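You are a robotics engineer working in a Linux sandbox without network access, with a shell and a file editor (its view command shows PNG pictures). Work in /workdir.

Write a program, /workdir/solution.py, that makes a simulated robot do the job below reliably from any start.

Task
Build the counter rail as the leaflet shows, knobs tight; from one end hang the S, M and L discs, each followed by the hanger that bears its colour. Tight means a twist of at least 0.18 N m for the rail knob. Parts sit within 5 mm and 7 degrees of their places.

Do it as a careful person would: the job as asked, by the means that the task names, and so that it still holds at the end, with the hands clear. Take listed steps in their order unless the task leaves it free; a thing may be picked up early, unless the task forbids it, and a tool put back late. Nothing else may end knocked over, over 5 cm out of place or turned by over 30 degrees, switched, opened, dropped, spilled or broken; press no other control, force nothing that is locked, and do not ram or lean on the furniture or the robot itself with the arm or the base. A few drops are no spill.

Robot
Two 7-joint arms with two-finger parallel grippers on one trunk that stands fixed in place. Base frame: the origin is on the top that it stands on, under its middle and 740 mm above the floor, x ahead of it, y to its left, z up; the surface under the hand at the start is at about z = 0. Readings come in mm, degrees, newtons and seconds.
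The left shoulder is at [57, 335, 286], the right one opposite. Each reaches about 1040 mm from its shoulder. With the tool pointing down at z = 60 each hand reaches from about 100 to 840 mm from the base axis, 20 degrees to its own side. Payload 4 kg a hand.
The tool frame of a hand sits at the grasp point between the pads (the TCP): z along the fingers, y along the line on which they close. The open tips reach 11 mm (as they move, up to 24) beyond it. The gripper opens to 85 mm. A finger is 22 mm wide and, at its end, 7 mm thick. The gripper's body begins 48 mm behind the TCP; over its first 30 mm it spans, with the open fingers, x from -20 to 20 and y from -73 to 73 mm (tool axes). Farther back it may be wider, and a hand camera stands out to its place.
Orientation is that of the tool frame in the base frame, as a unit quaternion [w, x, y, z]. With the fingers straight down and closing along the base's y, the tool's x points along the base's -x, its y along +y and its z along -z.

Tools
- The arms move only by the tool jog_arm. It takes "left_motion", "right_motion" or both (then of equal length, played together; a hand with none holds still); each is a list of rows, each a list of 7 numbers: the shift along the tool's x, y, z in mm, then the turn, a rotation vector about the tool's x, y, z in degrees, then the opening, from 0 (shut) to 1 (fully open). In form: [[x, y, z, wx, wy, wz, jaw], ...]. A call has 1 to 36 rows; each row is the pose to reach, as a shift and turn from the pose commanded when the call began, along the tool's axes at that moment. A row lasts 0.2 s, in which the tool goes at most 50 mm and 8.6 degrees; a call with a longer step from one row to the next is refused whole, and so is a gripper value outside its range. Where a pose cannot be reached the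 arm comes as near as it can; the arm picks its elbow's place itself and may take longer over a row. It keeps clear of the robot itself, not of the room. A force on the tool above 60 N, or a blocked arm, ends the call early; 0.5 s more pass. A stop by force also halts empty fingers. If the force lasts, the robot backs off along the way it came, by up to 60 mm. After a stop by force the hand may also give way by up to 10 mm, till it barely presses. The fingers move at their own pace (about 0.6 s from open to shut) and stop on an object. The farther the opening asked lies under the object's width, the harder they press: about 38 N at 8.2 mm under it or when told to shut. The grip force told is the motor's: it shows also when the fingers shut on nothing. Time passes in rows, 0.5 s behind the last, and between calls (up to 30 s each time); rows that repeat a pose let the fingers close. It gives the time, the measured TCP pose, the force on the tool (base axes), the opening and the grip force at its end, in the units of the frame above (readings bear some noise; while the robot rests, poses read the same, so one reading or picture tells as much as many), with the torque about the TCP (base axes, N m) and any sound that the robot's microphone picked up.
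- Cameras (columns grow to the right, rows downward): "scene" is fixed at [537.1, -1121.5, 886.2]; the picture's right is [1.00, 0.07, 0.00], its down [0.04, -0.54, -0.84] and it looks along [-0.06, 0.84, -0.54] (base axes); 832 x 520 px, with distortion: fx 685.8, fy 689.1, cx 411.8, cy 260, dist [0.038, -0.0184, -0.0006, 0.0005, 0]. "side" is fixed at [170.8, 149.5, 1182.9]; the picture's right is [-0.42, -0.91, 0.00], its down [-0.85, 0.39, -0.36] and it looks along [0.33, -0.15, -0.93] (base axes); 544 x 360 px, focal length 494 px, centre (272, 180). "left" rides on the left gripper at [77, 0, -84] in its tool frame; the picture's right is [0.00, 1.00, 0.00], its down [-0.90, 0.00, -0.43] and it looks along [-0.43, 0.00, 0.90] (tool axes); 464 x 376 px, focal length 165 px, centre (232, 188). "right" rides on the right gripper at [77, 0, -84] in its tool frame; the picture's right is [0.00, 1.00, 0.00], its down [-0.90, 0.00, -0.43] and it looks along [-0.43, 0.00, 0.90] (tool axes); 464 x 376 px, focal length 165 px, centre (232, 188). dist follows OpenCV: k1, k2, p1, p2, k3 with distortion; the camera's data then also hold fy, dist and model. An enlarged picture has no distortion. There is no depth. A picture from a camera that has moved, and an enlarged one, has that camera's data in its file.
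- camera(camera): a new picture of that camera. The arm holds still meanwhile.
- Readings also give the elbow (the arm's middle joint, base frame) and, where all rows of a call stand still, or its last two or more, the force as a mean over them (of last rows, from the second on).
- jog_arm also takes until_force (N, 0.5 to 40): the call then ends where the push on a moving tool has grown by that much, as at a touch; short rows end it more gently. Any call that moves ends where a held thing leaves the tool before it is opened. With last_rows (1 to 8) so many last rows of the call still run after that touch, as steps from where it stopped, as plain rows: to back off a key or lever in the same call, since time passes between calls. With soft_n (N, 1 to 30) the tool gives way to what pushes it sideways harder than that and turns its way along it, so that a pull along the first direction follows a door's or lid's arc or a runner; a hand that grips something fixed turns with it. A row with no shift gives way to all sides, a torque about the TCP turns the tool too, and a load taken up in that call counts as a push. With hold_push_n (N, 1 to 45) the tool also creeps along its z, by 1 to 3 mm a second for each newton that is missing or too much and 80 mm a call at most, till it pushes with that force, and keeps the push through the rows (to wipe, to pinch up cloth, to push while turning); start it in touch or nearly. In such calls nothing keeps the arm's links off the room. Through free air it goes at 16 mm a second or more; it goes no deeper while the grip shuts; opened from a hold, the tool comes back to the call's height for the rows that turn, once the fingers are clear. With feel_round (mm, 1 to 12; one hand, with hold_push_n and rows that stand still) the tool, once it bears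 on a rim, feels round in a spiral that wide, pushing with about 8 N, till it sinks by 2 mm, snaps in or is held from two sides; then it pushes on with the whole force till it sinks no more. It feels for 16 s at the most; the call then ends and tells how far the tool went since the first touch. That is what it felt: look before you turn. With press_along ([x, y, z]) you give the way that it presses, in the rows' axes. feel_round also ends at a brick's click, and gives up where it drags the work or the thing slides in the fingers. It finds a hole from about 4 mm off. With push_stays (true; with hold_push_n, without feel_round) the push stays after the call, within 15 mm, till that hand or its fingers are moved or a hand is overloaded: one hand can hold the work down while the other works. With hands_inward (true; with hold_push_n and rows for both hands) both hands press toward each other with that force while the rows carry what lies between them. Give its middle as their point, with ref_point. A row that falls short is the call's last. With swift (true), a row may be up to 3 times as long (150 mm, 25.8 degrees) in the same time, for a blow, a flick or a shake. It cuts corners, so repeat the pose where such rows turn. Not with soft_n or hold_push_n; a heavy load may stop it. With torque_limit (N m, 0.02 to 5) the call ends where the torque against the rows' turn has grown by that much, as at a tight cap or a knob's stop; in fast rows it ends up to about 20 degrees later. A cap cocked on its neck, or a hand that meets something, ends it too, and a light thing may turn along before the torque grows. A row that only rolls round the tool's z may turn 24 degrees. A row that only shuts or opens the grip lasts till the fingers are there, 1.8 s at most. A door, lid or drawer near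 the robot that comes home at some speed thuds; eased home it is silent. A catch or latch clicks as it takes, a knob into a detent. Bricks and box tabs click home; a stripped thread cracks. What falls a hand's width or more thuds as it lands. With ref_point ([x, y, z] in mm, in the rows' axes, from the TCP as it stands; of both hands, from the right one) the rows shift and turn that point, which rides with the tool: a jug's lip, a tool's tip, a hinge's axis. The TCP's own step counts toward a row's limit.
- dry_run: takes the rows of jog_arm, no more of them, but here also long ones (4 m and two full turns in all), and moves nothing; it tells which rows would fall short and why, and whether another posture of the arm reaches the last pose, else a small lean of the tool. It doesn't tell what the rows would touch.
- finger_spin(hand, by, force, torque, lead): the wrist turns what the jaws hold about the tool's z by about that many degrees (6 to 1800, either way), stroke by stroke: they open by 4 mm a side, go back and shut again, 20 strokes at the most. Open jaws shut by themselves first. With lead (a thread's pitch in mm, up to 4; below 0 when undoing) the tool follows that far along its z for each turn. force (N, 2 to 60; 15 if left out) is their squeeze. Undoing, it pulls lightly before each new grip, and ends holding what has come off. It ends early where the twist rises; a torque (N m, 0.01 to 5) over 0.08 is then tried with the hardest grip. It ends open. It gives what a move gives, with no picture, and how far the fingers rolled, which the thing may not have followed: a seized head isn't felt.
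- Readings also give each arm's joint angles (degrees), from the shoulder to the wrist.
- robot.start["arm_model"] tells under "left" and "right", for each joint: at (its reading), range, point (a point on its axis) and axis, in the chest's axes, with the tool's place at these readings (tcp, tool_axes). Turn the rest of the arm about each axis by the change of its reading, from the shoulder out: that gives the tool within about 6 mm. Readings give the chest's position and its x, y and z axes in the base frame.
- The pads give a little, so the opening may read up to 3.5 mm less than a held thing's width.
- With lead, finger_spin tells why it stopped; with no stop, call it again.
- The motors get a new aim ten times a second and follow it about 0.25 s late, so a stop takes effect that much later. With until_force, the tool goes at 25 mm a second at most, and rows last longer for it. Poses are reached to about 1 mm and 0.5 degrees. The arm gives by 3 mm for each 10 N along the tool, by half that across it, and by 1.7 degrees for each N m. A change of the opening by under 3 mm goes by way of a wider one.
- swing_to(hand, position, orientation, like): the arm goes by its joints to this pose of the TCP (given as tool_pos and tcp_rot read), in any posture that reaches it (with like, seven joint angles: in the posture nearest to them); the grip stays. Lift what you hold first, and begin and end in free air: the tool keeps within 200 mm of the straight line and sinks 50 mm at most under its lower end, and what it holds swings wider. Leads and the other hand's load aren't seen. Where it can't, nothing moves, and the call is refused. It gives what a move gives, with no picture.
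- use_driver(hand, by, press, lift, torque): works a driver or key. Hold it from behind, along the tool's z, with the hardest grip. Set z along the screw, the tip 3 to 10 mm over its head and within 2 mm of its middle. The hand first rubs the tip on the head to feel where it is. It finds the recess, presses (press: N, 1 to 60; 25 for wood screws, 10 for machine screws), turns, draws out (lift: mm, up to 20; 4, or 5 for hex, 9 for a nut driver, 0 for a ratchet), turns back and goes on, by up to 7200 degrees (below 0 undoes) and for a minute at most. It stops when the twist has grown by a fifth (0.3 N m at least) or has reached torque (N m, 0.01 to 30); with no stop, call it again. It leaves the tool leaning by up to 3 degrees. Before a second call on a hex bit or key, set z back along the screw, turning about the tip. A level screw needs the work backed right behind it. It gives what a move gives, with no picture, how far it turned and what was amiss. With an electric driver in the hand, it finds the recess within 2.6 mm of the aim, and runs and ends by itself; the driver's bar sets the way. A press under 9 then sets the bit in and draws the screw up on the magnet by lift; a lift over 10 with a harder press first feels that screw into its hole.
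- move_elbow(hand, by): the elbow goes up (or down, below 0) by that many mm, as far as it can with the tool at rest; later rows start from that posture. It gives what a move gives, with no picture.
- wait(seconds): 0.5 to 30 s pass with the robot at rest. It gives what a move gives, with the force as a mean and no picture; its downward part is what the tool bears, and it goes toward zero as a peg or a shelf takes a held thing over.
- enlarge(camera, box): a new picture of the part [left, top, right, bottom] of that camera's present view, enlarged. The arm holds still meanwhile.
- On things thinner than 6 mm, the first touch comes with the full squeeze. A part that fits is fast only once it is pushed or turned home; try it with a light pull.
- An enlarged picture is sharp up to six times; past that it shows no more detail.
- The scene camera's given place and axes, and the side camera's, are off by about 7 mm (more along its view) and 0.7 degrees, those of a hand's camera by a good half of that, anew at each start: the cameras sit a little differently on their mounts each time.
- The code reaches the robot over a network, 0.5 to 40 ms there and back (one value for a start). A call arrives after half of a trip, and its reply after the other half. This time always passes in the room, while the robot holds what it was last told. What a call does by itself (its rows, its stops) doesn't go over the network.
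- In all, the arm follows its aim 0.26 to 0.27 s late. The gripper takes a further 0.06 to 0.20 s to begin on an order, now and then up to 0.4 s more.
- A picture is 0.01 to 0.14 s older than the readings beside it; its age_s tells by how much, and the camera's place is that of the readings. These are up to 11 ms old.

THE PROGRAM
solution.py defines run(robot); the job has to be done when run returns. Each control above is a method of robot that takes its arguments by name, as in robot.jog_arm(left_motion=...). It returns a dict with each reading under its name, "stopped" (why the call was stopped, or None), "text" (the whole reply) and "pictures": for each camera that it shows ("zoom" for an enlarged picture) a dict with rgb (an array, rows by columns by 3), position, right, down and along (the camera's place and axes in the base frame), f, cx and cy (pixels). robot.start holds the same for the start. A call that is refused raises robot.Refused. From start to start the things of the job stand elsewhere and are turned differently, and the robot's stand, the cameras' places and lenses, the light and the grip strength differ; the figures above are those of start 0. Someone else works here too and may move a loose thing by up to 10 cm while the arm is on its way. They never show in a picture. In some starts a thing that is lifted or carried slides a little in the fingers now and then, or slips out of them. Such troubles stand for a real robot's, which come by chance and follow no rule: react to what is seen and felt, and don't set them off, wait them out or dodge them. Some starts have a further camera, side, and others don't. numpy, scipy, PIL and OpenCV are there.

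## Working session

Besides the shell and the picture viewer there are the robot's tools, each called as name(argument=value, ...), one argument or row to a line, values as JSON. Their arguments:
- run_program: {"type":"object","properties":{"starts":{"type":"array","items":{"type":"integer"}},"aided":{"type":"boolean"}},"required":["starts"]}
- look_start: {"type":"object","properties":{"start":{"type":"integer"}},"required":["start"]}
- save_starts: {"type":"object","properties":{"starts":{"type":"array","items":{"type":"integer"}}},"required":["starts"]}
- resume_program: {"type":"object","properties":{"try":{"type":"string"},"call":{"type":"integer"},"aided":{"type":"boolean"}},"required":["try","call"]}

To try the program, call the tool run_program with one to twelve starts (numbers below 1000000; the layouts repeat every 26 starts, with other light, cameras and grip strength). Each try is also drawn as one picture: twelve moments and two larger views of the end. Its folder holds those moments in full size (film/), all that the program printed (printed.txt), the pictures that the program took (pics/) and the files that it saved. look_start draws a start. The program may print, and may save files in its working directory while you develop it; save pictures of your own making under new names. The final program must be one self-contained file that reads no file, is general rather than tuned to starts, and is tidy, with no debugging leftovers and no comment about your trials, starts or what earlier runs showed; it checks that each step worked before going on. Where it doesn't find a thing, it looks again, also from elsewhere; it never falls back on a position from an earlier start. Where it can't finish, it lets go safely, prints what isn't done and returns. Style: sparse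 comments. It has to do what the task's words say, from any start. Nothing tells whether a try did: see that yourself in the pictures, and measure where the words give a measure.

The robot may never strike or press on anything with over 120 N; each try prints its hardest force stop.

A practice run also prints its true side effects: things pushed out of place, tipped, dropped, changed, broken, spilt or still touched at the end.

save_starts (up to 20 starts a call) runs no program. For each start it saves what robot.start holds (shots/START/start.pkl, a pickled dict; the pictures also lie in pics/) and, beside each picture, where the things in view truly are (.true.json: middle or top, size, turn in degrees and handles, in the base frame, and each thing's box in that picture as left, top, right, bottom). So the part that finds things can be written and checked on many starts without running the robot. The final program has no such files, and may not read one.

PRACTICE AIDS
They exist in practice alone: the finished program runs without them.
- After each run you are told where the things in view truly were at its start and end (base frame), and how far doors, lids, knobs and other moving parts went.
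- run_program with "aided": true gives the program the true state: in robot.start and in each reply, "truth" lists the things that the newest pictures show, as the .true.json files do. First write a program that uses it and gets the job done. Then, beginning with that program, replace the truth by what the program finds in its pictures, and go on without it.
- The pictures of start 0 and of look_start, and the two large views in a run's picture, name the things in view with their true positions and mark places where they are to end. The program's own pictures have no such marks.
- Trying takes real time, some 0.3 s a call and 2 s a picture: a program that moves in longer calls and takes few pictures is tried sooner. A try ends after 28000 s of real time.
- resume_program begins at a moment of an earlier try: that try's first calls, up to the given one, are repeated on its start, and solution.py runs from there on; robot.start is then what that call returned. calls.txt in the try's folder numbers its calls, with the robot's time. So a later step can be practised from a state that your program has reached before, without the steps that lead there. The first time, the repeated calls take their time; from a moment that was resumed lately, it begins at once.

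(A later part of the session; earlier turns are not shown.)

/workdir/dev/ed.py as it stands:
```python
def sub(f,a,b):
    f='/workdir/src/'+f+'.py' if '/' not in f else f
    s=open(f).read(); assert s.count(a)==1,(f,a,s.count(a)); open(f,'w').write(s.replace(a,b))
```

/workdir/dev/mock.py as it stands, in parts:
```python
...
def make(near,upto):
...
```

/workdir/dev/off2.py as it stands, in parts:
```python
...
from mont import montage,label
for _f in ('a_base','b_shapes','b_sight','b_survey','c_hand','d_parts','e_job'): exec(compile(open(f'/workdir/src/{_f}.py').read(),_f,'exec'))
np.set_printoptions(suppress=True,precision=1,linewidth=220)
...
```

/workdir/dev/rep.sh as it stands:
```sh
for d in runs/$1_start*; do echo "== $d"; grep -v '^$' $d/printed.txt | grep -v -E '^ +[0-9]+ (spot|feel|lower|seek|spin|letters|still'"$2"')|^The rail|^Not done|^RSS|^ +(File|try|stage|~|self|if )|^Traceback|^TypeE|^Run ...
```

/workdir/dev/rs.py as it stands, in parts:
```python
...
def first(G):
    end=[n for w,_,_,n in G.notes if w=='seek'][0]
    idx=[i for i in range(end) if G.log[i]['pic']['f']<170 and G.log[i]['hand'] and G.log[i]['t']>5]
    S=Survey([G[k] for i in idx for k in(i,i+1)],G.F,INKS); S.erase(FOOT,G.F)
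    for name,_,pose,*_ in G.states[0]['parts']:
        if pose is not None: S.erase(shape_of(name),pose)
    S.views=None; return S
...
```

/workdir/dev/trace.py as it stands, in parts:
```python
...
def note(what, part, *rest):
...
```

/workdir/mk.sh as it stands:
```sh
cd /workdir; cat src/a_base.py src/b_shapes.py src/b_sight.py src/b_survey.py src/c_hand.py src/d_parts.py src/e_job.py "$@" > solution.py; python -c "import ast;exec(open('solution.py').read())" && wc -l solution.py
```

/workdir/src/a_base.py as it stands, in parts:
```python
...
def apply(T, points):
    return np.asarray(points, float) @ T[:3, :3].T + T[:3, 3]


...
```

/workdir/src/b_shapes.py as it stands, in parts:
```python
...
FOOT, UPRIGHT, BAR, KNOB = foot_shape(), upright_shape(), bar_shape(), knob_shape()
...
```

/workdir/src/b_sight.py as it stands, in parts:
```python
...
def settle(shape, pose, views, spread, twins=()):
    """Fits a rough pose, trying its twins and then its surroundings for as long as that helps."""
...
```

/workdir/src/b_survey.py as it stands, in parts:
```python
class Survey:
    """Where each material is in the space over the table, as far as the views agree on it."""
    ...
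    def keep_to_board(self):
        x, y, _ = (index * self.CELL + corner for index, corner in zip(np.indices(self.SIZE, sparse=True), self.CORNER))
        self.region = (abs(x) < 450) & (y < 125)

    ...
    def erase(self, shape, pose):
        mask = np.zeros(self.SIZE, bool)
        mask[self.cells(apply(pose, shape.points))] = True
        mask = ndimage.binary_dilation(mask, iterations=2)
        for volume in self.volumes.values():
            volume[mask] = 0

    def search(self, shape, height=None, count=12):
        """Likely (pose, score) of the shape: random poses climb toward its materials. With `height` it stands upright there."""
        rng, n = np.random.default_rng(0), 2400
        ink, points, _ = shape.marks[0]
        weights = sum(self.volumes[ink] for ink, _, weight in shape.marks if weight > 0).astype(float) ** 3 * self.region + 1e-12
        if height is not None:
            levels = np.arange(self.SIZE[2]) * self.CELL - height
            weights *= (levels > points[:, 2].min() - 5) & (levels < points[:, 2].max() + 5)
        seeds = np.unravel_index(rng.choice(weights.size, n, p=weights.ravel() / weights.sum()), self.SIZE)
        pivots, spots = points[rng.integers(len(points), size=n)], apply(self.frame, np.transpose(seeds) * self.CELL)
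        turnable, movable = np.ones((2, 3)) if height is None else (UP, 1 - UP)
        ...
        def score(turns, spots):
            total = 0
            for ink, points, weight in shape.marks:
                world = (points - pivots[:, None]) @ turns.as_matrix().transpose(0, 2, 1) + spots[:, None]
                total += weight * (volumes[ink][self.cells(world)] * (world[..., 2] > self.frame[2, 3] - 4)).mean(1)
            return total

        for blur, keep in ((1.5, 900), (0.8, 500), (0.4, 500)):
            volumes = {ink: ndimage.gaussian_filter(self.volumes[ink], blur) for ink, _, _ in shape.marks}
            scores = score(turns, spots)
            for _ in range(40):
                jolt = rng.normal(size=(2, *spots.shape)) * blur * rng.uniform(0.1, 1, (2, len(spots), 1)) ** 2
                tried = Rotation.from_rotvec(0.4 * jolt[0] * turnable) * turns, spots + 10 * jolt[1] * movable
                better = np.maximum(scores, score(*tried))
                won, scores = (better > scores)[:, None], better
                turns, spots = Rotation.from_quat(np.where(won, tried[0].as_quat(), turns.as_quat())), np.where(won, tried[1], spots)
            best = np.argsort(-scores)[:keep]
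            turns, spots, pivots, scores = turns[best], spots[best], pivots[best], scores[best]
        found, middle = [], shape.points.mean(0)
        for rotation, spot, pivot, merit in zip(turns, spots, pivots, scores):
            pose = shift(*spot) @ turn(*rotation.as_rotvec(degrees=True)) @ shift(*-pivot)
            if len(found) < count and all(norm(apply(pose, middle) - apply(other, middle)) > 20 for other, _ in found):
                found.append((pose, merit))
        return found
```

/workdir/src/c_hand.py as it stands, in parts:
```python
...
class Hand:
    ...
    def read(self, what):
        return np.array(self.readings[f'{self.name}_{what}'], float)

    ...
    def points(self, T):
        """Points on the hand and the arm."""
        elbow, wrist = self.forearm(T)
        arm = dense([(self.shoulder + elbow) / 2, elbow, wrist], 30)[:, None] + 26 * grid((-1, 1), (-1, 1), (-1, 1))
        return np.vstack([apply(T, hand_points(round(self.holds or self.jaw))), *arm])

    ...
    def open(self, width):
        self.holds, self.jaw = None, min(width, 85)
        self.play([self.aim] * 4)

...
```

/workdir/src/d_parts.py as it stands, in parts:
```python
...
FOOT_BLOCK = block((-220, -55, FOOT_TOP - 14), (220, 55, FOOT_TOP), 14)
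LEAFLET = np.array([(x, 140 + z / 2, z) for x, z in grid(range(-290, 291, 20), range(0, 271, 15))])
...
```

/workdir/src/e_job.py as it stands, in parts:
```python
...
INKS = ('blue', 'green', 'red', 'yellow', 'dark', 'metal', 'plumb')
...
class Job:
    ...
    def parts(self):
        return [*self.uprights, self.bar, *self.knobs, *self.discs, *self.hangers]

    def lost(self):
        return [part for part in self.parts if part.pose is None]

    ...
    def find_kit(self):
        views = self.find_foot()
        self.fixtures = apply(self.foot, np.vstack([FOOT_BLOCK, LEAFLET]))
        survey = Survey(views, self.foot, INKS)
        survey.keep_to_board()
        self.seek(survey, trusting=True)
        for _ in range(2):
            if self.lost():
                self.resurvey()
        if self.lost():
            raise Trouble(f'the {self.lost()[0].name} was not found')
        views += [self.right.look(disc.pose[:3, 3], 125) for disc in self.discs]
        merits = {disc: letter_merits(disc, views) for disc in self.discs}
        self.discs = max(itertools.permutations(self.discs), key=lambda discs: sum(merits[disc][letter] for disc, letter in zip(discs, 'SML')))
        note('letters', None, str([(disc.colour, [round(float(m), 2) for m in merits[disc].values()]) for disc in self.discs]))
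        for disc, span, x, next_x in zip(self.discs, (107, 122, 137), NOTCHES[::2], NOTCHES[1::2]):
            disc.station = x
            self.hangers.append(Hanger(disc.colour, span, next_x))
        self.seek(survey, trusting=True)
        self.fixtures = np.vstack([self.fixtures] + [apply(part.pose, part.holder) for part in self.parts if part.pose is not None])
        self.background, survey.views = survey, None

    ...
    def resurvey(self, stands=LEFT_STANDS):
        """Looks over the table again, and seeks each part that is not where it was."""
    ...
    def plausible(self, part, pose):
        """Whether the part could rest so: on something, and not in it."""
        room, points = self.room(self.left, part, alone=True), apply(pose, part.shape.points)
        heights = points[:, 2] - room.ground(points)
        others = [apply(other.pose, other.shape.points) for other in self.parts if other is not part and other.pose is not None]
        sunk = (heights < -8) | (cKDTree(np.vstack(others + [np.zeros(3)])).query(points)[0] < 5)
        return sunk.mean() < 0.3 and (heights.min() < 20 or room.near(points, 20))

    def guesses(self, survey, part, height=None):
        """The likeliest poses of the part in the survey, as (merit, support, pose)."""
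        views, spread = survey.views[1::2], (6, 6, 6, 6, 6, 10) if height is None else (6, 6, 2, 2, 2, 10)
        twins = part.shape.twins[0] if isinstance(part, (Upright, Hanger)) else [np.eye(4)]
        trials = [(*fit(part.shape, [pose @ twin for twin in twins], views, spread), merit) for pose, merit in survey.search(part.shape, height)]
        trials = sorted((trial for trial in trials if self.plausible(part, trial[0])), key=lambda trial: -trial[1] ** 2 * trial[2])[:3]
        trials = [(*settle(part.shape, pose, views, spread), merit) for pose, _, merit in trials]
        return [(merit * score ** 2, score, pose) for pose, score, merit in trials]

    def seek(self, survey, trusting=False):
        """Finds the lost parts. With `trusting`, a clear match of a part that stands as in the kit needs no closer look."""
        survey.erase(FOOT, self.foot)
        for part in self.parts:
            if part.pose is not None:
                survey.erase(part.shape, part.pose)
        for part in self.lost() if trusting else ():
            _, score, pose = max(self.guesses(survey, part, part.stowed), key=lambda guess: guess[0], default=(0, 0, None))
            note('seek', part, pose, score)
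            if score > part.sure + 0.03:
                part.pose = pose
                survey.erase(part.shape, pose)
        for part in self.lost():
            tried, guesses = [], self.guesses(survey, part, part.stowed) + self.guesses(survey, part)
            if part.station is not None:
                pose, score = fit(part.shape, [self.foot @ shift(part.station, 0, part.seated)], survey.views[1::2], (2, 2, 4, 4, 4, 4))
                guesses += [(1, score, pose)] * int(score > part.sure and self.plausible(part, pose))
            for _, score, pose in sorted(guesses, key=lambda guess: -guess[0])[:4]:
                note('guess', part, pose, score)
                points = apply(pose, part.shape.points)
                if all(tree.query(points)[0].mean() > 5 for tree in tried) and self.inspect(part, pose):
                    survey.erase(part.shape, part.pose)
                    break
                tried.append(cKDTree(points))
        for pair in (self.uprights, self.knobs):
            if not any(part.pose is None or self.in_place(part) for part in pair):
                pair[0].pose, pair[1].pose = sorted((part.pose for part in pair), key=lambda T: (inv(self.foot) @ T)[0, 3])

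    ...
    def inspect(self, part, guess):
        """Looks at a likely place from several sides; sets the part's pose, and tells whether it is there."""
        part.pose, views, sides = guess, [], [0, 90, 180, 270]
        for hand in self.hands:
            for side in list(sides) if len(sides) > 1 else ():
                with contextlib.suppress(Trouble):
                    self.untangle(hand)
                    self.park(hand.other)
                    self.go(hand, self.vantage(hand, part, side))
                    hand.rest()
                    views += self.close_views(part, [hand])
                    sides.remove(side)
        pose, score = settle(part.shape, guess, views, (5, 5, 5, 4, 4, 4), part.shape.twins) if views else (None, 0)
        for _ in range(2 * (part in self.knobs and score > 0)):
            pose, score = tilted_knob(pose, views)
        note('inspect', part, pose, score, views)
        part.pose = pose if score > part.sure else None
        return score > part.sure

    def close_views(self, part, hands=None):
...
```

```bash
cd /workdir; python - <<'E'
exec(open('dev/ed.py').read())
sub('b_survey',"volumes = {ink: ndimage.gaussian_filter(self.volumes[ink], blur) for","volumes = {ink: ndimage.gaussian_filter(self.volumes[ink] * self.region, blur) for")
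sub('b_survey',"""            best = np.argsort(-scores)[:keep]
""","""            order, crowds = np.argsort(-scores), collections.defaultdict(itertools.count)
            places = ((turns.apply(middle - pivots) + spots) // 50)[order]
            best = order[[next(crowds[tuple(place)]) < keep / 15 for place in places]][:keep]
""")
sub('b_survey',"        found, middle = [], shape.points.mean(0)\n","        found = []\n")
sub('b_survey',"rng, n = np.random.default_rng(0), 2400","rng, n, middle = np.random.default_rng(0), 2400, shape.points.mean(0)")
sub('e_job',"""        for part in self.lost() if trusting else ():
            _, score, pose = max(self.guesses(survey, part, part.stowed), key=lambda guess: guess[0], default=(0, 0, None))
            note('seek', part, pose, score)
            if score > part.sure + 0.03:
                part.pose = pose
                survey.erase(part.shape, pose)
        for part in self.lost():
            tried, guesses = [], self.guesses(survey, part, part.stowed) + self.guesses(survey, part)
""","""        standing = {}
        for part in self.lost():
            standing[part] = self.guesses(survey, part, part.stowed)
            _, score, pose = max(standing[part], key=lambda guess: guess[0], default=(0, 0, None))
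            note('seek', part, pose, score)
            if trusting and score > part.sure:
                part.pose = pose
                survey.erase(part.shape, pose)
        for part in self.lost():
            tried, guesses = [], [guess for guess in standing[part] if self.plausible(part, guess[2])] + self.guesses(survey, part)
""")
sub('e_job',"""                tried.append(cKDTree(points))
""","""                tried.append(cKDTree(points))
            else:
                part.sure = max(part.sure - 0.04, 0.28)
""")
sub('e_job',"""        part.pose = pose if score > part.sure else None
        return score > part.sure
""","""        part.pose = pose if score > part.sure and self.plausible(part, pose) else None
        return part.pose is not None
""")
sub('e_job',"""        for _ in range(2):
            if self.lost():
                self.resurvey()""","""        for _ in range(4):
            if self.lost():
                self.resurvey()""")
E
cat > dev/first.py <<'E'
__name__='x'; exec(open('/workdir/dev/rs.py').read())
for run in sys.argv[1:]:
    G=Log(run); t=time.time()
    end=[n for w,_,_,n in G.notes if w=='seek'][0]
    idx=[i for i in range(end) if G.log[i]['pic']['f']<170 and G.log[i]['hand'] and G.log[i]['t']>5]
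    S=Survey([G[k] for i in idx for k in(i,i+1)],G.F,INKS); S.keep_to_board(); S.erase(FOOT,G.F)
    j=make(0,0); j.foot=G.F; j.fixtures=apply(G.F,np.vstack([FOOT_BLOCK,LEAFLET]))
    for p in j.parts: p.pose=None
    out=[]
    for p in j.parts:
        g=sorted(j.guesses(S,p,p.stowed),key=lambda g:-g[0]); m,s,T=g[0]; p.pose=T; S.erase(p.shape,T)
        out.append(f'{G.loc(T)[0]:.0f},{G.loc(T)[1]:.0f}:{s:.2f}x{m/max(g[1][0],1e-9) if len(g)>1 else 9:.1f}')
    print(run,*out,f'{time.time()-t:.0f}s',flush=True)
E
(python dev/first.py 034_start36 034_start29 034_start30 034_start38 034_start24 028_start23 > /tmp/o1 & python dev/first.py 034_start33 034_start34 034_start35 034_start37 034_start46 028_start20 > /tmp/o2; wait); cat /tmp/o1 /tmp/o2
```

```text
Still running in the background as job /tmp/bash_jobs.1000/c1db0ad6f490 (pid 20181).
```

```bash
cat /tmp/o1 /tmp/o2; top -bn1 | head -15
```

```text
034_start36 280,80:0.53x1.0 370,80:0.53x5.4 0,-130:0.57x1.1 280,-125:0.74x1.2 370,-125:0.70x43.2 386,-20:0.53x2009.5 275,-20:0.41x60.5 330,-20:0.42x52.9 -334,-20:0.59x2.0 -389,-20:0.61x2.1 -279,-20:0.65x3.1 303s
034_start33 280,80:0.58x1.1 370,80:0.56x5.5 0,-130:0.60x1.1 280,-125:0.76x1.2 370,-125:0.72x34.5 386,-20:0.54x2870.9 275,-20:0.44x73.1 330,-20:0.46x61.0 -334,-20:0.59x2.0 -389,-20:0.61x2.1 -279,-20:0.66x3.0 303s
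top - 03:08:42 up  8:02,  0 users,  load average: 4.07, 3.47, 2.92
Tasks: 77 total, 3 running, 74 sleep, 0 d-sleep, 0 stopped, 0 zombie
%Cpu(s):100.0 us,  0.0 sy,  0.0 ni,  0.0 id,  0.0 wa,  0.0 hi,  0.0 si,  0.0 st 
MiB Mem :   3987.3 total,   2831.6 free,    887.4 used,    518.9 buff/cache     
MiB Swap:      0.0 total,      0.0 free,      0.0 used.   3099.9 avail Mem 

  PID USER      PR  NI    VIRT    RES    SHR S  %CPU  %MEM     TIME+ COMMAND
20186 agent     20   0  772024 316640  51692 R 101.1   7.8   9:40.60 python3.13
20187 agent     20   0  762852 307360  51740 R  96.3   7.5   9:39.66 python3.13
    1 root      10 -10   68996  14380  10048 S   0.0   0.4   2:14.79 process_a+
    2 root      20   0       0      0      0 S   0.0   0.0   0:00.00 kthreadd
    3 root      20   0       0      0      0 S   0.0   0.0   0:00.00 pool_work+
    4 root       0 -20       0      0      0 I   0.0   0.0   0:00.00 kworker/R+
    5 root       0 -20       0      0      0 I   0.0   0.0   0:00.00 kworker/R+
    6 root       0 -20       0      0      0 I   0.0   0.0   0:00.00 kworker/R+
```

```bash
kill -- -$(cat /tmp/bash_jobs.1000/c1db0ad6f490/pid); cd /workdir; export OMP_NUM_THREADS=1 OPENBLAS_NUM_THREADS=1; (python dev/first.py 034_start29 034_start30 034_start38 034_start24 028_start23 > /tmp/o1 & python dev/first.py 034_start34 034_start35 034_start37 034_start46 028_start20 > /tmp/o2; wait); cat /tmp/o1 /tmp/o2
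```

```text
Still running in the background as job /tmp/bash_jobs.1000/685edf4bedf1 (pid 20225).
```

```bash
cat /tmp/o1 /tmp/o2; kill -- -$(cat /tmp/bash_jobs.1000/685edf4bedf1/pid); cd /workdir; export OMP_NUM_THREADS=1 OPENBLAS_NUM_THREADS=1; timeout 500 python -c "
import cProfile,pstats,sys
sys.argv=['x','034_start24']
src=open('dev/first.py').read().replace('for p in j.parts:\n        g=','for p in j.parts[::3]:\n        g=')
cProfile.run(src,'/tmp/prof'); pstats.Stats('/tmp/prof').sort_stats('cumtime').print_stats(14)" | cut -c1-150 | tail -24
```

```text
034_start29 370,80:0.59x1.0 280,80:0.59x8.0 0,-130:0.63x1.9 280,-125:0.74x1.3 370,-125:0.69x33.1 385,-20:0.57x49.2 275,-20:0.45x1.5 329,-20:0.41x49.1 -334,-20:0.62x2.0 -389,-20:0.62x2.1 -279,-20:0.67x2.9 150s
034_start30 280,80:0.57x1.1 370,80:0.56x6.9 -0,-130:0.60x2.1 280,-125:0.65x1.1 370,-125:0.64x31.4 385,-20:0.51x1747.9 275,-20:0.44x19.7 329,-20:0.42x80.2 -334,-20:0.58x1.9 -389,-20:0.58x1.9 -279,-20:0.64x3.2 160s
034_start38 280,80:0.60x1.0 370,80:0.58x7.7 -0,-130:0.63x1.7 280,-125:0.72x1.2 370,-125:0.68x24.3 385,-20:0.54x47.4 275,-20:0.46x20.7 329,-20:0.42x36.2 -334,-20:0.60x2.0 -389,-20:0.60x1.9 -279,-20:0.66x3.0 180s
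034_start34 370,80:0.58x1.0 280,80:0.59x7.5 0,-130:0.62x1.1 280,-125:0.76x1.2 370,-125:0.71x69.7 386,-20:0.54x2372.3 275,-20:0.44x44.3 330,-20:0.46x59.4 -334,-20:0.60x1.9 -389,-20:0.62x2.0 -279,-20:0.66x2.9 157s
034_start35 370,80:0.59x1.0 280,80:0.58x7.7 0,-131:0.64x1.1 280,-125:0.79x1.3 370,-125:0.72x25.7 385,-20:0.57x1533.5 275,-20:0.46x81.4 330,-20:0.47x252.8 -334,-20:0.61x1.9 -389,-20:0.62x2.0 -279,-20:0.67x2.9 161s
034_start37 370,80:0.57x1.0 280,80:0.59x6.7 -0,-130:0.61x1.1 280,-125:0.76x1.2 370,-125:0.73x28.2 385,-20:0.57x43.3 275,-20:0.45x1.8 329,-20:0.44x54.2 -334,-20:0.59x1.8 -389,-20:0.61x1.9 -279,-20:0.66x2.8 197s
Tue Dec 22 03:19:37 2026    /tmp/prof

         10859978 function calls (10843579 primitive calls) in 61.857 seconds

   Ordered by: cumulative time
   List reduced from 2438 to 14 due to restriction <14>

   ncalls  tottime  percall  cumtime  percall filename:lineno(function)
    411/1    0.011    0.000   61.869   61.869 {built-in method builtins.exec}
        4    0.004    0.001   48.799   12.200 e_job:112(guesses)
       56    0.002    0.000   44.662    0.798 b_sight:165(fit)
    19110    6.392    0.000   43.322    0.002 b_sight:96(match)
      182    0.135    0.001   38.695    0.213 b_sight:153(refine)
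       12    0.000    0.000   22.669    1.889 b_sight:179(settle)
    23865    3.351    0.000   12.619    0.001 b_sight:40(sees)
    23835    7.911    0.000   12.295    0.001 b_shapes:68(hides)
        1    3.698    3.698   10.916   10.916 b_survey:7(__init__)
   578824   10.403    0.000   10.403    0.000 {method 'reduce' of 'numpy.ufunc' objects}
      182    0.018    0.000    5.962    0.033 b_sight:146(support)
        4    1.249    0.312    4.036    1.009 b_survey:42(search)
    49907    2.443    0.000    4.035    0.000 b_sight:35(project)
```

```bash
cd /workdir; python - <<'E'
exec(open('dev/ed.py').read())
sub('b_survey',"if len(found) < count and all(","if len(found) < count and merit >= 0.45 * scores[0] and all(")
sub('e_job',"""        trials = [(*settle(part.shape, pose, views, spread), merit) for pose, _, merit in trials]
""","""        trials = [(*settle(part.shape, pose, views, spread), merit) for pose, score, merit in trials if score > 0.6 * trials[0][1]]
""")
E
export OMP_NUM_THREADS=1 OPENBLAS_NUM_THREADS=1; (timeout 500 python dev/first.py 034_start36 034_start24 028_start23 > /tmp/o1 & timeout 500 python dev/first.py 034_start46 028_start20 030_start30 > /tmp/o2; wait); cat /tmp/o1 /tmp/o2
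```

```text
034_start36 280,80:0.53x1.0 370,80:0.53x9.0 0,-130:0.57x1.1 280,-125:0.74x1.2 370,-125:0.70x9.0 386,-20:0.53x9.0 275,-20:0.41x9.0 330,-20:0.42x9.0 -334,-20:0.59x2.0 -389,-20:0.61x2.1 -279,-20:0.65x9.0 97s
034_start24 370,80:0.60x1.1 280,80:0.59x9.0 0,-130:0.64x1.1 280,-125:0.80x1.3 370,-125:0.73x9.0 386,-20:0.56x9.0 275,-20:0.45x9.0 330,-20:0.47x9.0 -334,-20:0.62x1.9 -389,-20:0.62x1.8 -279,-20:0.68x9.0 107s
028_start23 280,80:0.56x1.1 370,80:0.55x9.0 0,-130:0.58x1.1 280,-125:0.76x1.5 371,-125:0.66x9.0 386,-20:0.54x9.0 275,-20:0.44x9.0 330,-20:0.46x9.0 -334,-20:0.59x1.8 -389,-20:0.63x1.8 -279,-20:0.66x9.0 104s
034_start46 370,80:0.59x1.2 280,80:0.60x9.0 0,-130:0.67x2.0 280,-125:0.75x1.1 370,-125:0.73x9.0 386,-20:0.58x9.0 275,-20:0.45x9.0 329,-20:0.44x9.0 -334,-20:0.61x1.9 -389,-20:0.63x1.9 -279,-20:0.69x9.0 87s
028_start20 370,80:0.56x1.0 280,80:0.55x9.0 0,-130:0.60x1.1 280,-125:0.74x1.2 370,-125:0.71x9.0 385,-20:0.56x9.0 275,-20:0.44x9.0 329,-20:0.43x9.0 -334,-20:0.60x2.0 -389,-20:0.61x2.0 -279,-20:0.65x9.0 108s
030_start30 280,80:0.58x1.1 370,80:0.55x9.0 -0,-130:0.60x1.1 280,-125:0.69x1.3 370,-125:0.62x9.0 386,-20:0.53x9.0 275,-20:0.45x9.0 329,-20:0.41x9.0 -334,-20:0.59x2.1 -389,-20:0.59x2.0 -279,-20:0.63x9.0 98s
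```

```bash
cd /workdir; cat > dev/cfg.py <<'E'

SALT, LAST = 'b', 4
def WHICH(rng): return [rng.choice([0, 1]), 2, 3, 4]
E
sh mk.sh dev/trace.py dev/cfg.py dev/drop2.py; export OMP_NUM_THREADS=1 OPENBLAS_NUM_THREADS=1; python dev/mock.py nom | cut -c1-150 | grep -v ' ok '
```

```text
1652 solution.py
```

run_program(
  starts=[36,29,3,4,5,6,7,8,9,10],
  aided=true,
)

```text
start 36: the program ran to its end; ended at 289 s after 207 calls; force stops 0; side effects: none; picture: runs/035_start36/film.png
truly, at the start (base frame, mm): rail upright middle [629.0, 290.0, 117.0], turned 45.0 degrees; rail upright middle [693.0, 354.0, 117.0], turned 45.0 degrees; notched bar middle [580.0, -57.0, 29.0], turned 45.0 degrees; yellow size disc middle [774.0, 293.0, 48.0], turned 45.0 degrees; small child hanger middle [266.0, -215.0, 86.0], turned 45.0 degrees; green size disc middle [697.0, 216.0, 48.0], turned 45.0 degrees; medium child hanger middle [227.0, -254.0, 86.0], turned 45.0 degrees; red size disc middle [735.0, 255.0, 48.0], turned 45.0 degrees; large child hanger middle [304.0, -176.0, 86.0], turned 45.0 degrees; rail knob middle [774.0, 145.0, 25.0], turned 45.0 degrees; rail knob middle [838.0, 209.0, 25.0], turned 45.0 degrees; rail foot middle [488.0, 35.0, 26.0], turned 45.0 degrees; rail board middle [502.0, 21.0, 32.0], turned 45.0 degrees
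truly, at the end (base frame, mm): rail upright middle [519.0, 174.0, 19.0], turned 144.0 degrees; rail upright middle [693.0, 354.0, 117.0], turned 45.0 degrees; notched bar middle [580.0, -57.0, 29.0], turned 45.0 degrees; yellow size disc middle [774.0, 293.0, 48.0], turned 45.0 degrees; small child hanger middle [266.0, -215.0, 86.0], turned 45.0 degrees; green size disc middle [697.0, 216.0, 48.0], turned 45.0 degrees; medium child hanger middle [227.0, -254.0, 86.0], turned 45.0 degrees; red size disc middle [735.0, 255.0, 48.0], turned 45.0 degrees; large child hanger middle [304.0, -176.0, 86.0], turned 45.0 degrees; rail knob middle [774.0, 145.0, 25.0], turned 45.0 degrees; rail knob middle [838.0, 209.0, 25.0], turned 45.0 degrees; rail foot middle [488.0, 35.0, 26.0], turned 45.0 degrees; rail board middle [502.0, 21.0, 32.0], turned 45.0 degrees; rail leaflet middle [267.0, 223.0, 133.0], turned 49.0 degrees

start 29: the program ran to its end; ended at 936 s after 743 calls; force stops 0; side effects: none; picture: runs/035_start29/film.png
truly, at the start (base frame, mm): rail upright middle [594.0, 254.0, 117.0], turned 45.0 degrees; rail upright middle [658.0, 318.0, 117.0], turned 45.0 degrees; notched bar middle [544.0, -92.0, 29.0], turned 45.0 degrees; yellow size disc middle [739.0, 258.0, 48.0], turned 45.0 degrees; small child hanger middle [230.0, -251.0, 86.0], turned 45.0 degrees; green size disc middle [661.0, 180.0, 48.0], turned 45.0 degrees; medium child hanger middle [191.0, -290.0, 86.0], turned 45.0 degrees; red size disc middle [700.0, 219.0, 48.0], turned 45.0 degrees; large child hanger middle [269.0, -212.0, 86.0], turned 45.0 degrees; rail knob middle [739.0, 109.0, 25.0], turned 45.0 degrees; rail knob middle [803.0, 173.0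, 25.0], turned 45.0 degrees; rail foot middle [453.0, 0.0, 26.0], turned 45.0 degrees; rail board middle [467.0, -14.0, 32.0], turned 45.0 degrees
truly, at the end (base frame, mm): rail upright middle [318.0, -134.0, 121.0], turned 45.0 degrees; rail upright middle [587.0, 134.0, 121.0], turned 45.0 degrees; notched bar middle [453.0, 0.0, 205.0], turned 45.0 degrees; yellow size disc middle [739.0, 258.0, 48.0], turned 45.0 degrees; small child hanger middle [231.0, -250.0, 86.0], turned 45.0 degrees; green size disc middle [661.0, 180.0, 48.0], turned 45.0 degrees; medium child hanger middle [192.0, -289.0, 86.0], turned 45.0 degrees; red size disc middle [700.0, 219.0, 48.0], turned 45.0 degrees; large child hanger middle [269.0, -211.0, 86.0], turned 45.0 degrees; rail knob middle [318.0, -134.0, 235.0], turned 166.0 degrees; rail knob middle [587.0, 134.0, 235.0], turned -155.0 degrees; rail leaflet middle [242.0, 205.0, 133.0], turned 34.0 degrees; rail foot middle [453.0, 0.0, 26.0], turned 45.0 degrees

start 3: the program ran to its end; ended at 1173 s after 857 calls; force stops 0; side effects: none; picture: runs/035_start3/film.png
truly, at the start (base frame, mm): rail upright middle [594.0, 254.0, 117.0], turned 45.0 degrees; rail upright middle [658.0, 318.0, 117.0], turned 45.0 degrees; notched bar middle [544.0, -92.0, 29.0], turned 45.0 degrees; yellow size disc middle [739.0, 258.0, 48.0], turned 45.0 degrees; small child hanger middle [230.0, -251.0, 86.0], turned 45.0 degrees; green size disc middle [661.0, 180.0, 48.0], turned 45.0 degrees; medium child hanger middle [191.0, -290.0, 86.0], turned 45.0 degrees; red size disc middle [700.0, 219.0, 48.0], turned 45.0 degrees; large child hanger middle [269.0, -212.0, 86.0], turned 45.0 degrees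; rail knob middle [739.0, 109.0, 25.0], turned 45.0 degrees; rail knob middle [803.0, 173.0, 25.0], turned 45.0 degrees; rail foot middle [453.0, 0.0, 26.0], turned 45.0 degrees; rail board middle [467.0, -14.0, 32.0], turned 45.0 degrees
truly, at the end (base frame, mm): rail upright middle [318.0, -134.0, 121.0], turned 45.0 degrees; rail upright middle [587.0, 135.0, 121.0], turned 45.0 degrees; notched bar middle [452.0, 0.0, 205.0], turned 45.0 degrees; yellow size disc middle [739.0, 258.0, 48.0], turned 45.0 degrees; small child hanger middle [231.0, -250.0, 86.0], turned 45.0 degrees; green size disc middle [661.0, 180.0, 48.0], turned 45.0 degrees; medium child hanger middle [192.0, -289.0, 86.0], turned 45.0 degrees; red size disc middle [700.0, 219.0, 48.0], turned 45.0 degrees; large child hanger middle [269.0, -211.0, 86.0], turned 45.0 degrees; rail knob middle [318.0, -134.0, 235.0], turned -51.0 degrees; rail knob middle [587.0, 135.0, 235.0], turned -90.0 degrees; rail leaflet middle [242.0, 205.0, 133.0], turned 34.0 degrees; rail foot middle [453.0, 0.0, 26.0], turned 45.0 degrees

start 4: the program ran to its end; ended at 1623 s after 1117 calls; force stops 0; side effects: none; picture: runs/035_start4/film.png
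truly, at the start (base frame, mm): rail upright middle [594.0, 254.0, 117.0], turned 45.0 degrees; rail upright middle [658.0, 318.0, 117.0], turned 45.0 degrees; notched bar middle [544.0, -92.0, 29.0], turned 45.0 degrees; yellow size disc middle [739.0, 258.0, 48.0], turned 45.0 degrees; small child hanger middle [230.0, -251.0, 86.0], turned 45.0 degrees; green size disc middle [661.0, 180.0, 48.0], turned 45.0 degrees; medium child hanger middle [191.0, -290.0, 86.0], turned 45.0 degrees; red size disc middle [700.0, 219.0, 48.0], turned 45.0 degrees; large child hanger middle [269.0, -212.0, 86.0], turned 45.0 degrees; rail knob middle [739.0, 109.0, 25.0], turned 45.0 degrees; rail knob middle [803.0, 173.0, 25.0], turned 45.0 degrees; rail foot middle [453.0, 0.0, 26.0], turned 45.0 degrees; rail board middle [467.0, -14.0, 32.0], turned 45.0 degrees
truly, at the end (base frame, mm): rail upright middle [318.0, -134.0, 121.0], turned 45.0 degrees; rail upright middle [587.0, 134.0, 121.0], turned 44.0 degrees; notched bar middle [452.0, -1.0, 205.0], turned -135.0 degrees; yellow size disc middle [739.0, 258.0, 48.0], turned 45.0 degrees; small child hanger middle [231.0, -250.0, 86.0], turned 45.0 degrees; green size disc middle [661.0, 180.0, 48.0], turned 45.0 degrees; medium child hanger middle [192.0, -289.0, 86.0], turned 45.0 degrees; red size disc middle [700.0, 219.0, 48.0], turned 45.0 degrees; large child hanger middle [270.0, -211.0, 86.0], turned 45.0 degrees; rail knob middle [385.0, -166.0, 25.0], turned -58.0 degrees; rail knob middle [587.0, 134.0, 235.0], turned 25.0 degrees; rail leaflet middle [218.0, 188.0, 133.0], turned 36.0 degrees; rail foot middle [453.0, 0.0, 26.0], turned 45.0 degrees

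start 5: the program ran to its end; ended at 1056 s after 778 calls; force stops 0; side effects: none; picture: runs/035_start5/film.png
truly, at the start (base frame, mm): rail upright middle [629.0, 290.0, 117.0], turned 45.0 degrees; rail upright middle [693.0, 353.0, 117.0], turned 45.0 degrees; notched bar middle [580.0, -57.0, 29.0], turned 45.0 degrees; yellow size disc middle [774.0, 293.0, 48.0], turned 45.0 degrees; small child hanger middle [266.0, -215.0, 86.0], turned 45.0 degrees; green size disc middle [697.0, 216.0, 48.0], turned 45.0 degrees; medium child hanger middle [227.0, -254.0, 86.0], turned 45.0 degrees; red size disc middle [735.0, 254.0, 48.0], turned 45.0 degrees; large child hanger middle [304.0, -176.0, 86.0], turned 45.0 degrees; rail knob middle [774.0, 145.0, 25.0], turned 45.0 degrees; rail knob middle [838.0, 208.0, 25.0], turned 45.0 degrees; rail foot middle [488.0, 35.0, 26.0], turned 45.0 degrees; rail board middle [502.0, 21.0, 32.0], turned 45.0 degrees
truly, at the end (base frame, mm): rail upright middle [354.0, -99.0, 121.0], turned -45.0 degrees; rail upright middle [622.0, 170.0, 121.0], turned -45.0 degrees; notched bar middle [488.0, 35.0, 205.0], turned 45.0 degrees; yellow size disc middle [774.0, 293.0, 48.0], turned 45.0 degrees; small child hanger middle [266.0, -215.0, 86.0], turned 45.0 degrees; green size disc middle [696.0, 216.0, 48.0], turned 46.0 degrees; medium child hanger middle [227.0, -254.0, 86.0], turned 45.0 degrees; red size disc middle [735.0, 254.0, 48.0], turned 45.0 degrees; large child hanger middle [300.0, -175.0, 86.0], turned 45.0 degrees; rail knob middle [354.0, -99.0, 235.0], turned 167.0 degrees; rail knob middle [622.0, 170.0, 235.0], turned -64.0 degrees; rail leaflet middle [275.0,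 224.0, 133.0], turned 44.0 degrees; rail foot middle [488.0, 35.0, 26.0], turned 45.0 degrees

start 6: the program ran to its end; ended at 485 s after 375 calls; force stops 0; side effects: none; picture: runs/035_start6/film.png
truly, at the start (base frame, mm): rail upright middle [629.0, 290.0, 117.0], turned 45.0 degrees; rail upright middle [693.0, 354.0, 117.0], turned 45.0 degrees; notched bar middle [580.0, -57.0, 29.0], turned 45.0 degrees; yellow size disc middle [774.0, 293.0, 48.0], turned 45.0 degrees; small child hanger middle [266.0, -215.0, 86.0], turned 45.0 degrees; green size disc middle [697.0, 216.0, 48.0], turned 45.0 degrees; medium child hanger middle [227.0, -254.0, 86.0], turned 45.0 degrees; red size disc middle [735.0, 255.0, 48.0], turned 45.0 degrees; large child hanger middle [304.0, -176.0, 86.0], turned 45.0 degrees; rail knob middle [774.0, 145.0, 25.0], turned 45.0 degrees; rail knob middle [838.0, 209.0, 25.0], turned 45.0 degrees; rail foot middle [488.0, 35.0, 26.0], turned 45.0 degrees; rail board middle [502.0, 21.0, 32.0], turned 45.0 degrees
truly, at the end (base frame, mm): rail upright middle [354.0, -99.0, 121.0], turned 45.0 degrees; rail upright middle [622.0, 169.0, 121.0], turned -45.0 degrees; notched bar middle [547.0, -22.0, 22.0], turned 46.0 degrees; yellow size disc middle [774.0, 293.0, 48.0], turned 45.0 degrees; small child hanger middle [266.0, -215.0, 86.0], turned 45.0 degrees; green size disc middle [697.0, 216.0, 48.0], turned 45.0 degrees; medium child hanger middle [227.0, -254.0, 86.0], turned 45.0 degrees; red size disc middle [735.0, 255.0, 48.0], turned 45.0 degrees; large child hanger middle [305.0, -176.0, 86.0], turned 45.0 degrees; rail knob middle [774.0, 145.0, 25.0], turned 45.0 degrees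; rail knob middle [838.0, 209.0, 25.0], turned 45.0 degrees; rail foot middle [488.0, 35.0, 26.0], turned 45.0 degrees; rail board middle [502.0, 21.0, 32.0], turned 45.0 degrees; rail leaflet middle [215.0, 183.0, 133.0], turned 44.0 degrees

start 7: the program ran to its end; ended at 992 s after 705 calls; force stops 0; side effects: rail knob0 on the floor; picture: runs/035_start7/film.png
truly, at the start (base frame, mm): rail upright middle [629.0, 290.0, 117.0], turned 45.0 degrees; rail upright middle [693.0, 353.0, 117.0], turned 45.0 degrees; notched bar middle [580.0, -57.0, 29.0], turned 45.0 degrees; yellow size disc middle [774.0, 293.0, 48.0], turned 45.0 degrees; small child hanger middle [266.0, -215.0, 86.0], turned 45.0 degrees; green size disc middle [697.0, 216.0, 48.0], turned 45.0 degrees; medium child hanger middle [227.0, -254.0, 86.0], turned 45.0 degrees; red size disc middle [735.0, 254.0, 48.0], turned 45.0 degrees; large child hanger middle [304.0, -176.0, 86.0], turned 45.0 degrees; rail knob middle [774.0, 145.0, 25.0], turned 45.0 degrees; rail knob middle [838.0, 208.0, 25.0], turned 45.0 degrees; rail foot middle [488.0, 35.0, 26.0], turned 45.0 degrees; rail board middle [502.0, 21.0, 32.0], turned 45.0 degrees
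truly, at the end (base frame, mm): rail upright middle [354.0, -99.0, 121.0], turned 45.0 degrees; rail upright middle [622.0, 170.0, 121.0], turned -44.0 degrees; notched bar middle [488.0, 36.0, 205.0], turned 45.0 degrees; yellow size disc middle [774.0, 293.0, 48.0], turned 45.0 degrees; small child hanger middle [266.0, -215.0, 86.0], turned 45.0 degrees; green size disc middle [697.0, 216.0, 48.0], turned 45.0 degrees; medium child hanger middle [227.0, -254.0, 86.0], turned 45.0 degrees; red size disc middle [735.0, 254.0, 48.0], turned 45.0 degrees; large child hanger middle [305.0, -176.0, 86.0], turned 45.0 degrees; rail knob middle [750.0, -448.0, -726.0], turned -178.0 degrees; rail knob middle [707.0, 113.0, 25.0], turned 106.0 degrees; rail leaflet middle [208.0, 181.0, 133.0], turned 40.0 degrees; rail foot middle [488.0, 35.0, 26.0], turned 45.0 degrees

start 8: the program ran to its end; ended at 1307 s after 956 calls; force stops 0; side effects: none; picture: runs/035_start8/film.png
truly, at the start (base frame, mm): rail upright middle [629.0, 290.0, 117.0], turned 45.0 degrees; rail upright middle [693.0, 354.0, 117.0], turned 45.0 degrees; notched bar middle [580.0, -57.0, 29.0], turned 45.0 degrees; yellow size disc middle [774.0, 293.0, 48.0], turned 45.0 degrees; small child hanger middle [266.0, -215.0, 86.0], turned 45.0 degrees; green size disc middle [697.0, 216.0, 48.0], turned 45.0 degrees; medium child hanger middle [227.0, -254.0, 86.0], turned 45.0 degrees; red size disc middle [735.0, 255.0, 48.0], turned 45.0 degrees; large child hanger middle [304.0, -176.0, 86.0], turned 45.0 degrees; rail knob middle [774.0, 145.0, 25.0], turned 45.0 degrees; rail knob middle [838.0, 209.0, 25.0], turned 45.0 degrees; rail foot middle [488.0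, 35.0, 26.0], turned 45.0 degrees; rail board middle [502.0, 21.0, 32.0], turned 45.0 degrees
truly, at the end (base frame, mm): rail upright middle [354.0, -99.0, 121.0], turned 46.0 degrees; rail upright middle [622.0, 170.0, 121.0], turned -45.0 degrees; notched bar middle [489.0, 35.0, 205.0], turned 45.0 degrees; yellow size disc middle [774.0, 293.0, 48.0], turned 45.0 degrees; small child hanger middle [266.0, -215.0, 86.0], turned 45.0 degrees; green size disc middle [697.0, 216.0, 48.0], turned 45.0 degrees; medium child hanger middle [227.0, -254.0, 86.0], turned 45.0 degrees; red size disc middle [735.0, 255.0, 48.0], turned 45.0 degrees; large child hanger middle [305.0, -176.0, 86.0], turned 45.0 degrees; rail knob middle [354.0, -99.0, 235.0], turned -16.0 degrees; rail knob middle [551.0, -71.0, 25.0], turned 47.0 degrees; rail leaflet middle [274.0, 225.0, 133.0], turned 39.0 degrees; rail foot middle [488.0, 35.0, 26.0], turned 45.0 degrees

start 9: the program ran to its end; ended at 936 s after 693 calls; force stops 0; side effects: rail knob1 on the floor; picture: runs/035_start9/film.png
truly, at the start (base frame, mm): rail upright middle [629.0, 290.0, 117.0], turned 45.0 degrees; rail upright middle [693.0, 353.0, 117.0], turned 45.0 degrees; notched bar middle [580.0, -57.0, 29.0], turned 45.0 degrees; yellow size disc middle [774.0, 293.0, 48.0], turned 45.0 degrees; small child hanger middle [266.0, -215.0, 86.0], turned 45.0 degrees; green size disc middle [697.0, 216.0, 48.0], turned 45.0 degrees; medium child hanger middle [227.0, -254.0, 86.0], turned 45.0 degrees; red size disc middle [735.0, 254.0, 48.0], turned 45.0 degrees; large child hanger middle [304.0, -176.0, 86.0], turned 45.0 degrees; rail knob middle [774.0, 145.0, 25.0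], turned 45.0 degrees; rail knob middle [838.0, 208.0, 25.0], turned 45.0 degrees; rail foot middle [488.0, 35.0, 26.0], turned 45.0 degrees; rail board middle [502.0, 21.0, 32.0], turned 45.0 degrees
truly, at the end (base frame, mm): rail upright middle [354.0, -99.0, 121.0], turned 45.0 degrees; rail upright middle [622.0, 170.0, 121.0], turned -44.0 degrees; notched bar middle [488.0, 35.0, 205.0], turned 45.0 degrees; yellow size disc middle [774.0, 293.0, 48.0], turned 45.0 degrees; small child hanger middle [266.0, -215.0, 86.0], turned 45.0 degrees; green size disc middle [697.0, 216.0, 48.0], turned 45.0 degrees; medium child hanger middle [227.0, -254.0, 86.0], turned 45.0 degrees; red size disc middle [735.0, 254.0, 48.0], turned 45.0 degrees; large child hanger middle [305.0, -176.0, 86.0], turned 45.0 degrees; rail knob middle [354.0, -99.0, 235.0], turned -89.0 degrees; rail knob middle [806.0, 21.0, -726.0], turned 92.0 degrees

start 10: the program ran to its end; ended at 1064 s after 829 calls; force stops 0; side effects: none; picture: runs/035_start10/film.png
truly, at the start (base frame, mm): rail upright middle [629.0, 290.0, 117.0], turned 45.0 degrees; rail upright middle [693.0, 354.0, 117.0], turned 45.0 degrees; notched bar middle [580.0, -57.0, 29.0], turned 45.0 degrees; yellow size disc middle [774.0, 293.0, 48.0], turned 45.0 degrees; small child hanger middle [266.0, -215.0, 86.0], turned 45.0 degrees; green size disc middle [697.0, 216.0, 48.0], turned 45.0 degrees; medium child hanger middle [227.0, -254.0, 86.0], turned 45.0 degrees; red size disc middle [735.0, 255.0, 48.0], turned 45.0 degrees; large child hanger middle [304.0, -176.0, 86.0], turned 45.0 degrees; rail knob middle [774.0, 145.0, 25.0], turned 45.0 degrees; rail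 knob middle [838.0, 209.0, 25.0], turned 45.0 degrees; rail foot middle [488.0, 35.0, 26.0], turned 45.0 degrees; rail board middle [502.0, 21.0, 32.0], turned 45.0 degrees
truly, at the end (base frame, mm): rail upright middle [354.0, -99.0, 121.0], turned -45.0 degrees; rail upright middle [622.0, 170.0, 121.0], turned -45.0 degrees; notched bar middle [488.0, 35.0, 205.0], turned 45.0 degrees; yellow size disc middle [774.0, 293.0, 48.0], turned 45.0 degrees; small child hanger middle [266.0, -215.0, 86.0], turned 45.0 degrees; green size disc middle [697.0, 216.0, 48.0], turned 45.0 degrees; medium child hanger middle [227.0, -254.0, 86.0], turned 45.0 degrees; red size disc middle [735.0, 255.0, 48.0], turned 45.0 degrees; large child hanger middle [305.0, -176.0, 86.0], turned 45.0 degrees; rail knob middle [354.0, -99.0, 235.0], turned 172.0 degrees; rail knob middle [622.0, 170.0, 235.0], turned -121.0 degrees; rail leaflet middle [267.0, 223.0, 133.0], turned 49.0 degrees; rail foot middle [488.0, 35.0, 26.0], turned 45.0 degrees
```

```bash
cd /workdir; sh dev/rep.sh 035 '|choose|guess|elbow|TRUTH' 100 | uniq | awk '/^==/{p=($2~/start(36|4|6|8)$/)} p' 
```

```text
== runs/035_start36
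 158 FORCED DROP at [237 73 258.3]
 228 inspect bar [ 0 -129 28 0 0 -180 ] 0.68 pics 95-101
 289 inspect upright [ 45 79 18 -70 -67 67.6] 0.67 pics 102-109
upright: the first upright cannot be reached
GAVE UP upright
 raise RuntimeError
END 289 ['upright', 'second upright', 'bar', 'first knob', 'second knob', 'yellow disc', 'green disc
== runs/035_start4
 205 FORCED DROP at [189 1 226.4]
 260 FORCED DROP at [ 0 -117 89.5]
 366 inspect bar [ -14 -132 36 0 173 46.3] 0.49 pics 137-148
 420 inspect bar [ -0 -134 31 -0 -93 153.8] 0.73 pics 149-160
 476 offer bar right [ 0 0 340 101 131 23.3] [ 30 -54 328 91 -70 -49.2]
 564 put knob [ 270 -100 24 0 0 0.9] 8.01 68
 592 FORCED DROP at [215 -83 205.1]
 695 inspect knob [ 193 -146 25 -88 -13 -35.7] 0.73 pics 242-245
 713 put knob [ 29 -120 26 -19 6 -134.6] 63.96 48
 760 inspect knob [ 26 -120 25 -0 -0 -45 ] 0.66 pics 251-254
 879 inspect knob [-164 -69 25 65 -141 -13.6] 0.47 pics 284-287
knob: the first knob is not where it was
 992 inspect knob [-164 -69 25 65 -141 -13.4] 0.43 pics 314-317
 1102 inspect knob [-164 -69 25 64 -141 -13.9] 0.42 pics 342-345
GAVE UP knob
 1220 inspect knob [341 -84 25 92 122 -14.8] 0.68 pics 373-375
 1238 put knob [ 0 -120 24 -127 -40 80.2] 144.05 30
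 1292 inspect knob [ -0 -118 25 42 -114 -27.2] 0.69 pics 381-384
 1320 put knob [ 0 -120 26 12 -41 -43 ] 71.99 30
 1368 inspect knob [ -8 -123 25 -1 -80 -37.4] 0.65 pics 390-393
 1401 put knob [ -0 -120 24 -0 -0 -14.2] 47.88 68
 1450 inspect knob [ 0 -119 25 -0 -0 -45 ] 0.66 pics 399-402
 1471 FORCED DROP at [ 0 -119 112.1]
 1574 inspect knob [ 0 -120 25 -0 -0 -44.9] 0.68 pics 432-435
END 1622 ['yellow disc', 'green disc', 'red disc', 'yellow hanger', 'green hanger', 'red hanger'] 
== runs/035_start6
 154 FORCED DROP at [ 66 43 256.9]
 268 inspect upright [-117 54 49 -125 2 126.2] 0.66 pics 95-102
 375 FORCED DROP at [ -0 -105 110.6]
 485 inspect bar [ 1 -82 22 -89 -0 0.6] 0.75 pics 175-185
bar: the bar cannot be reached
GAVE UP bar
 raise RuntimeError
END 484 ['bar', 'knob', 'second knob', 'yellow disc', 'green disc', 'red disc', 'yellow hanger', 'gr
== runs/035_start8
 188 FORCED DROP at [370 80 244.7]
 287 inspect upright [370 80 190 0 0 88.2] 0.61 pics 113-120
 361 FORCED DROP at [ -0 -105 212.2]
 464 inspect bar [ -0 -106 28 0 -0 -0 ] 0.71 pics 175-185
 531 put knob [ 209 -100 24 -0 0 -91.3] 8.12 68
 565 FORCED DROP at [-189 -105 174.7]
 655 inspect knob [-188 -105 25 -0 -0 -45 ] 0.61 pics 242-245
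 711 put knob [ 210 -100 24 0 -0 -34.9] 16.01 68
 755 FORCED DROP at [ 129 -105 174.6]
 847 inspect knob [ 119 -112 26 28 -39 -32.8] 0.63 pics 289-292
knob: the second knob is not where it was
 996 inspect knob [ 237 -38 25 62 -106 -26.7] 0.52 pics 326-329
knob: the second knob is not where it was
 1125 inspect knob [ 237 -38 24 61 -106 -26.6] 0.51 pics 356-359
 1154 put knob [ -29 -120 24 27 -87 -35.1] 120.04 30
 1209 inspect knob [ -31 -124 25 29 -84 -35.9] 0.63 pics 365-368
 1236 put knob [ -30 -120 24 0 -0 135.1] 39.99 68
 1294 inspect knob [ -30 -119 25 0 0 -44.9] 0.66 pics 374-377
GAVE UP knob
END 1307 ['yellow disc', 'green disc', 'red disc', 'yellow hanger', 'green hanger', 'red hanger'] 
```

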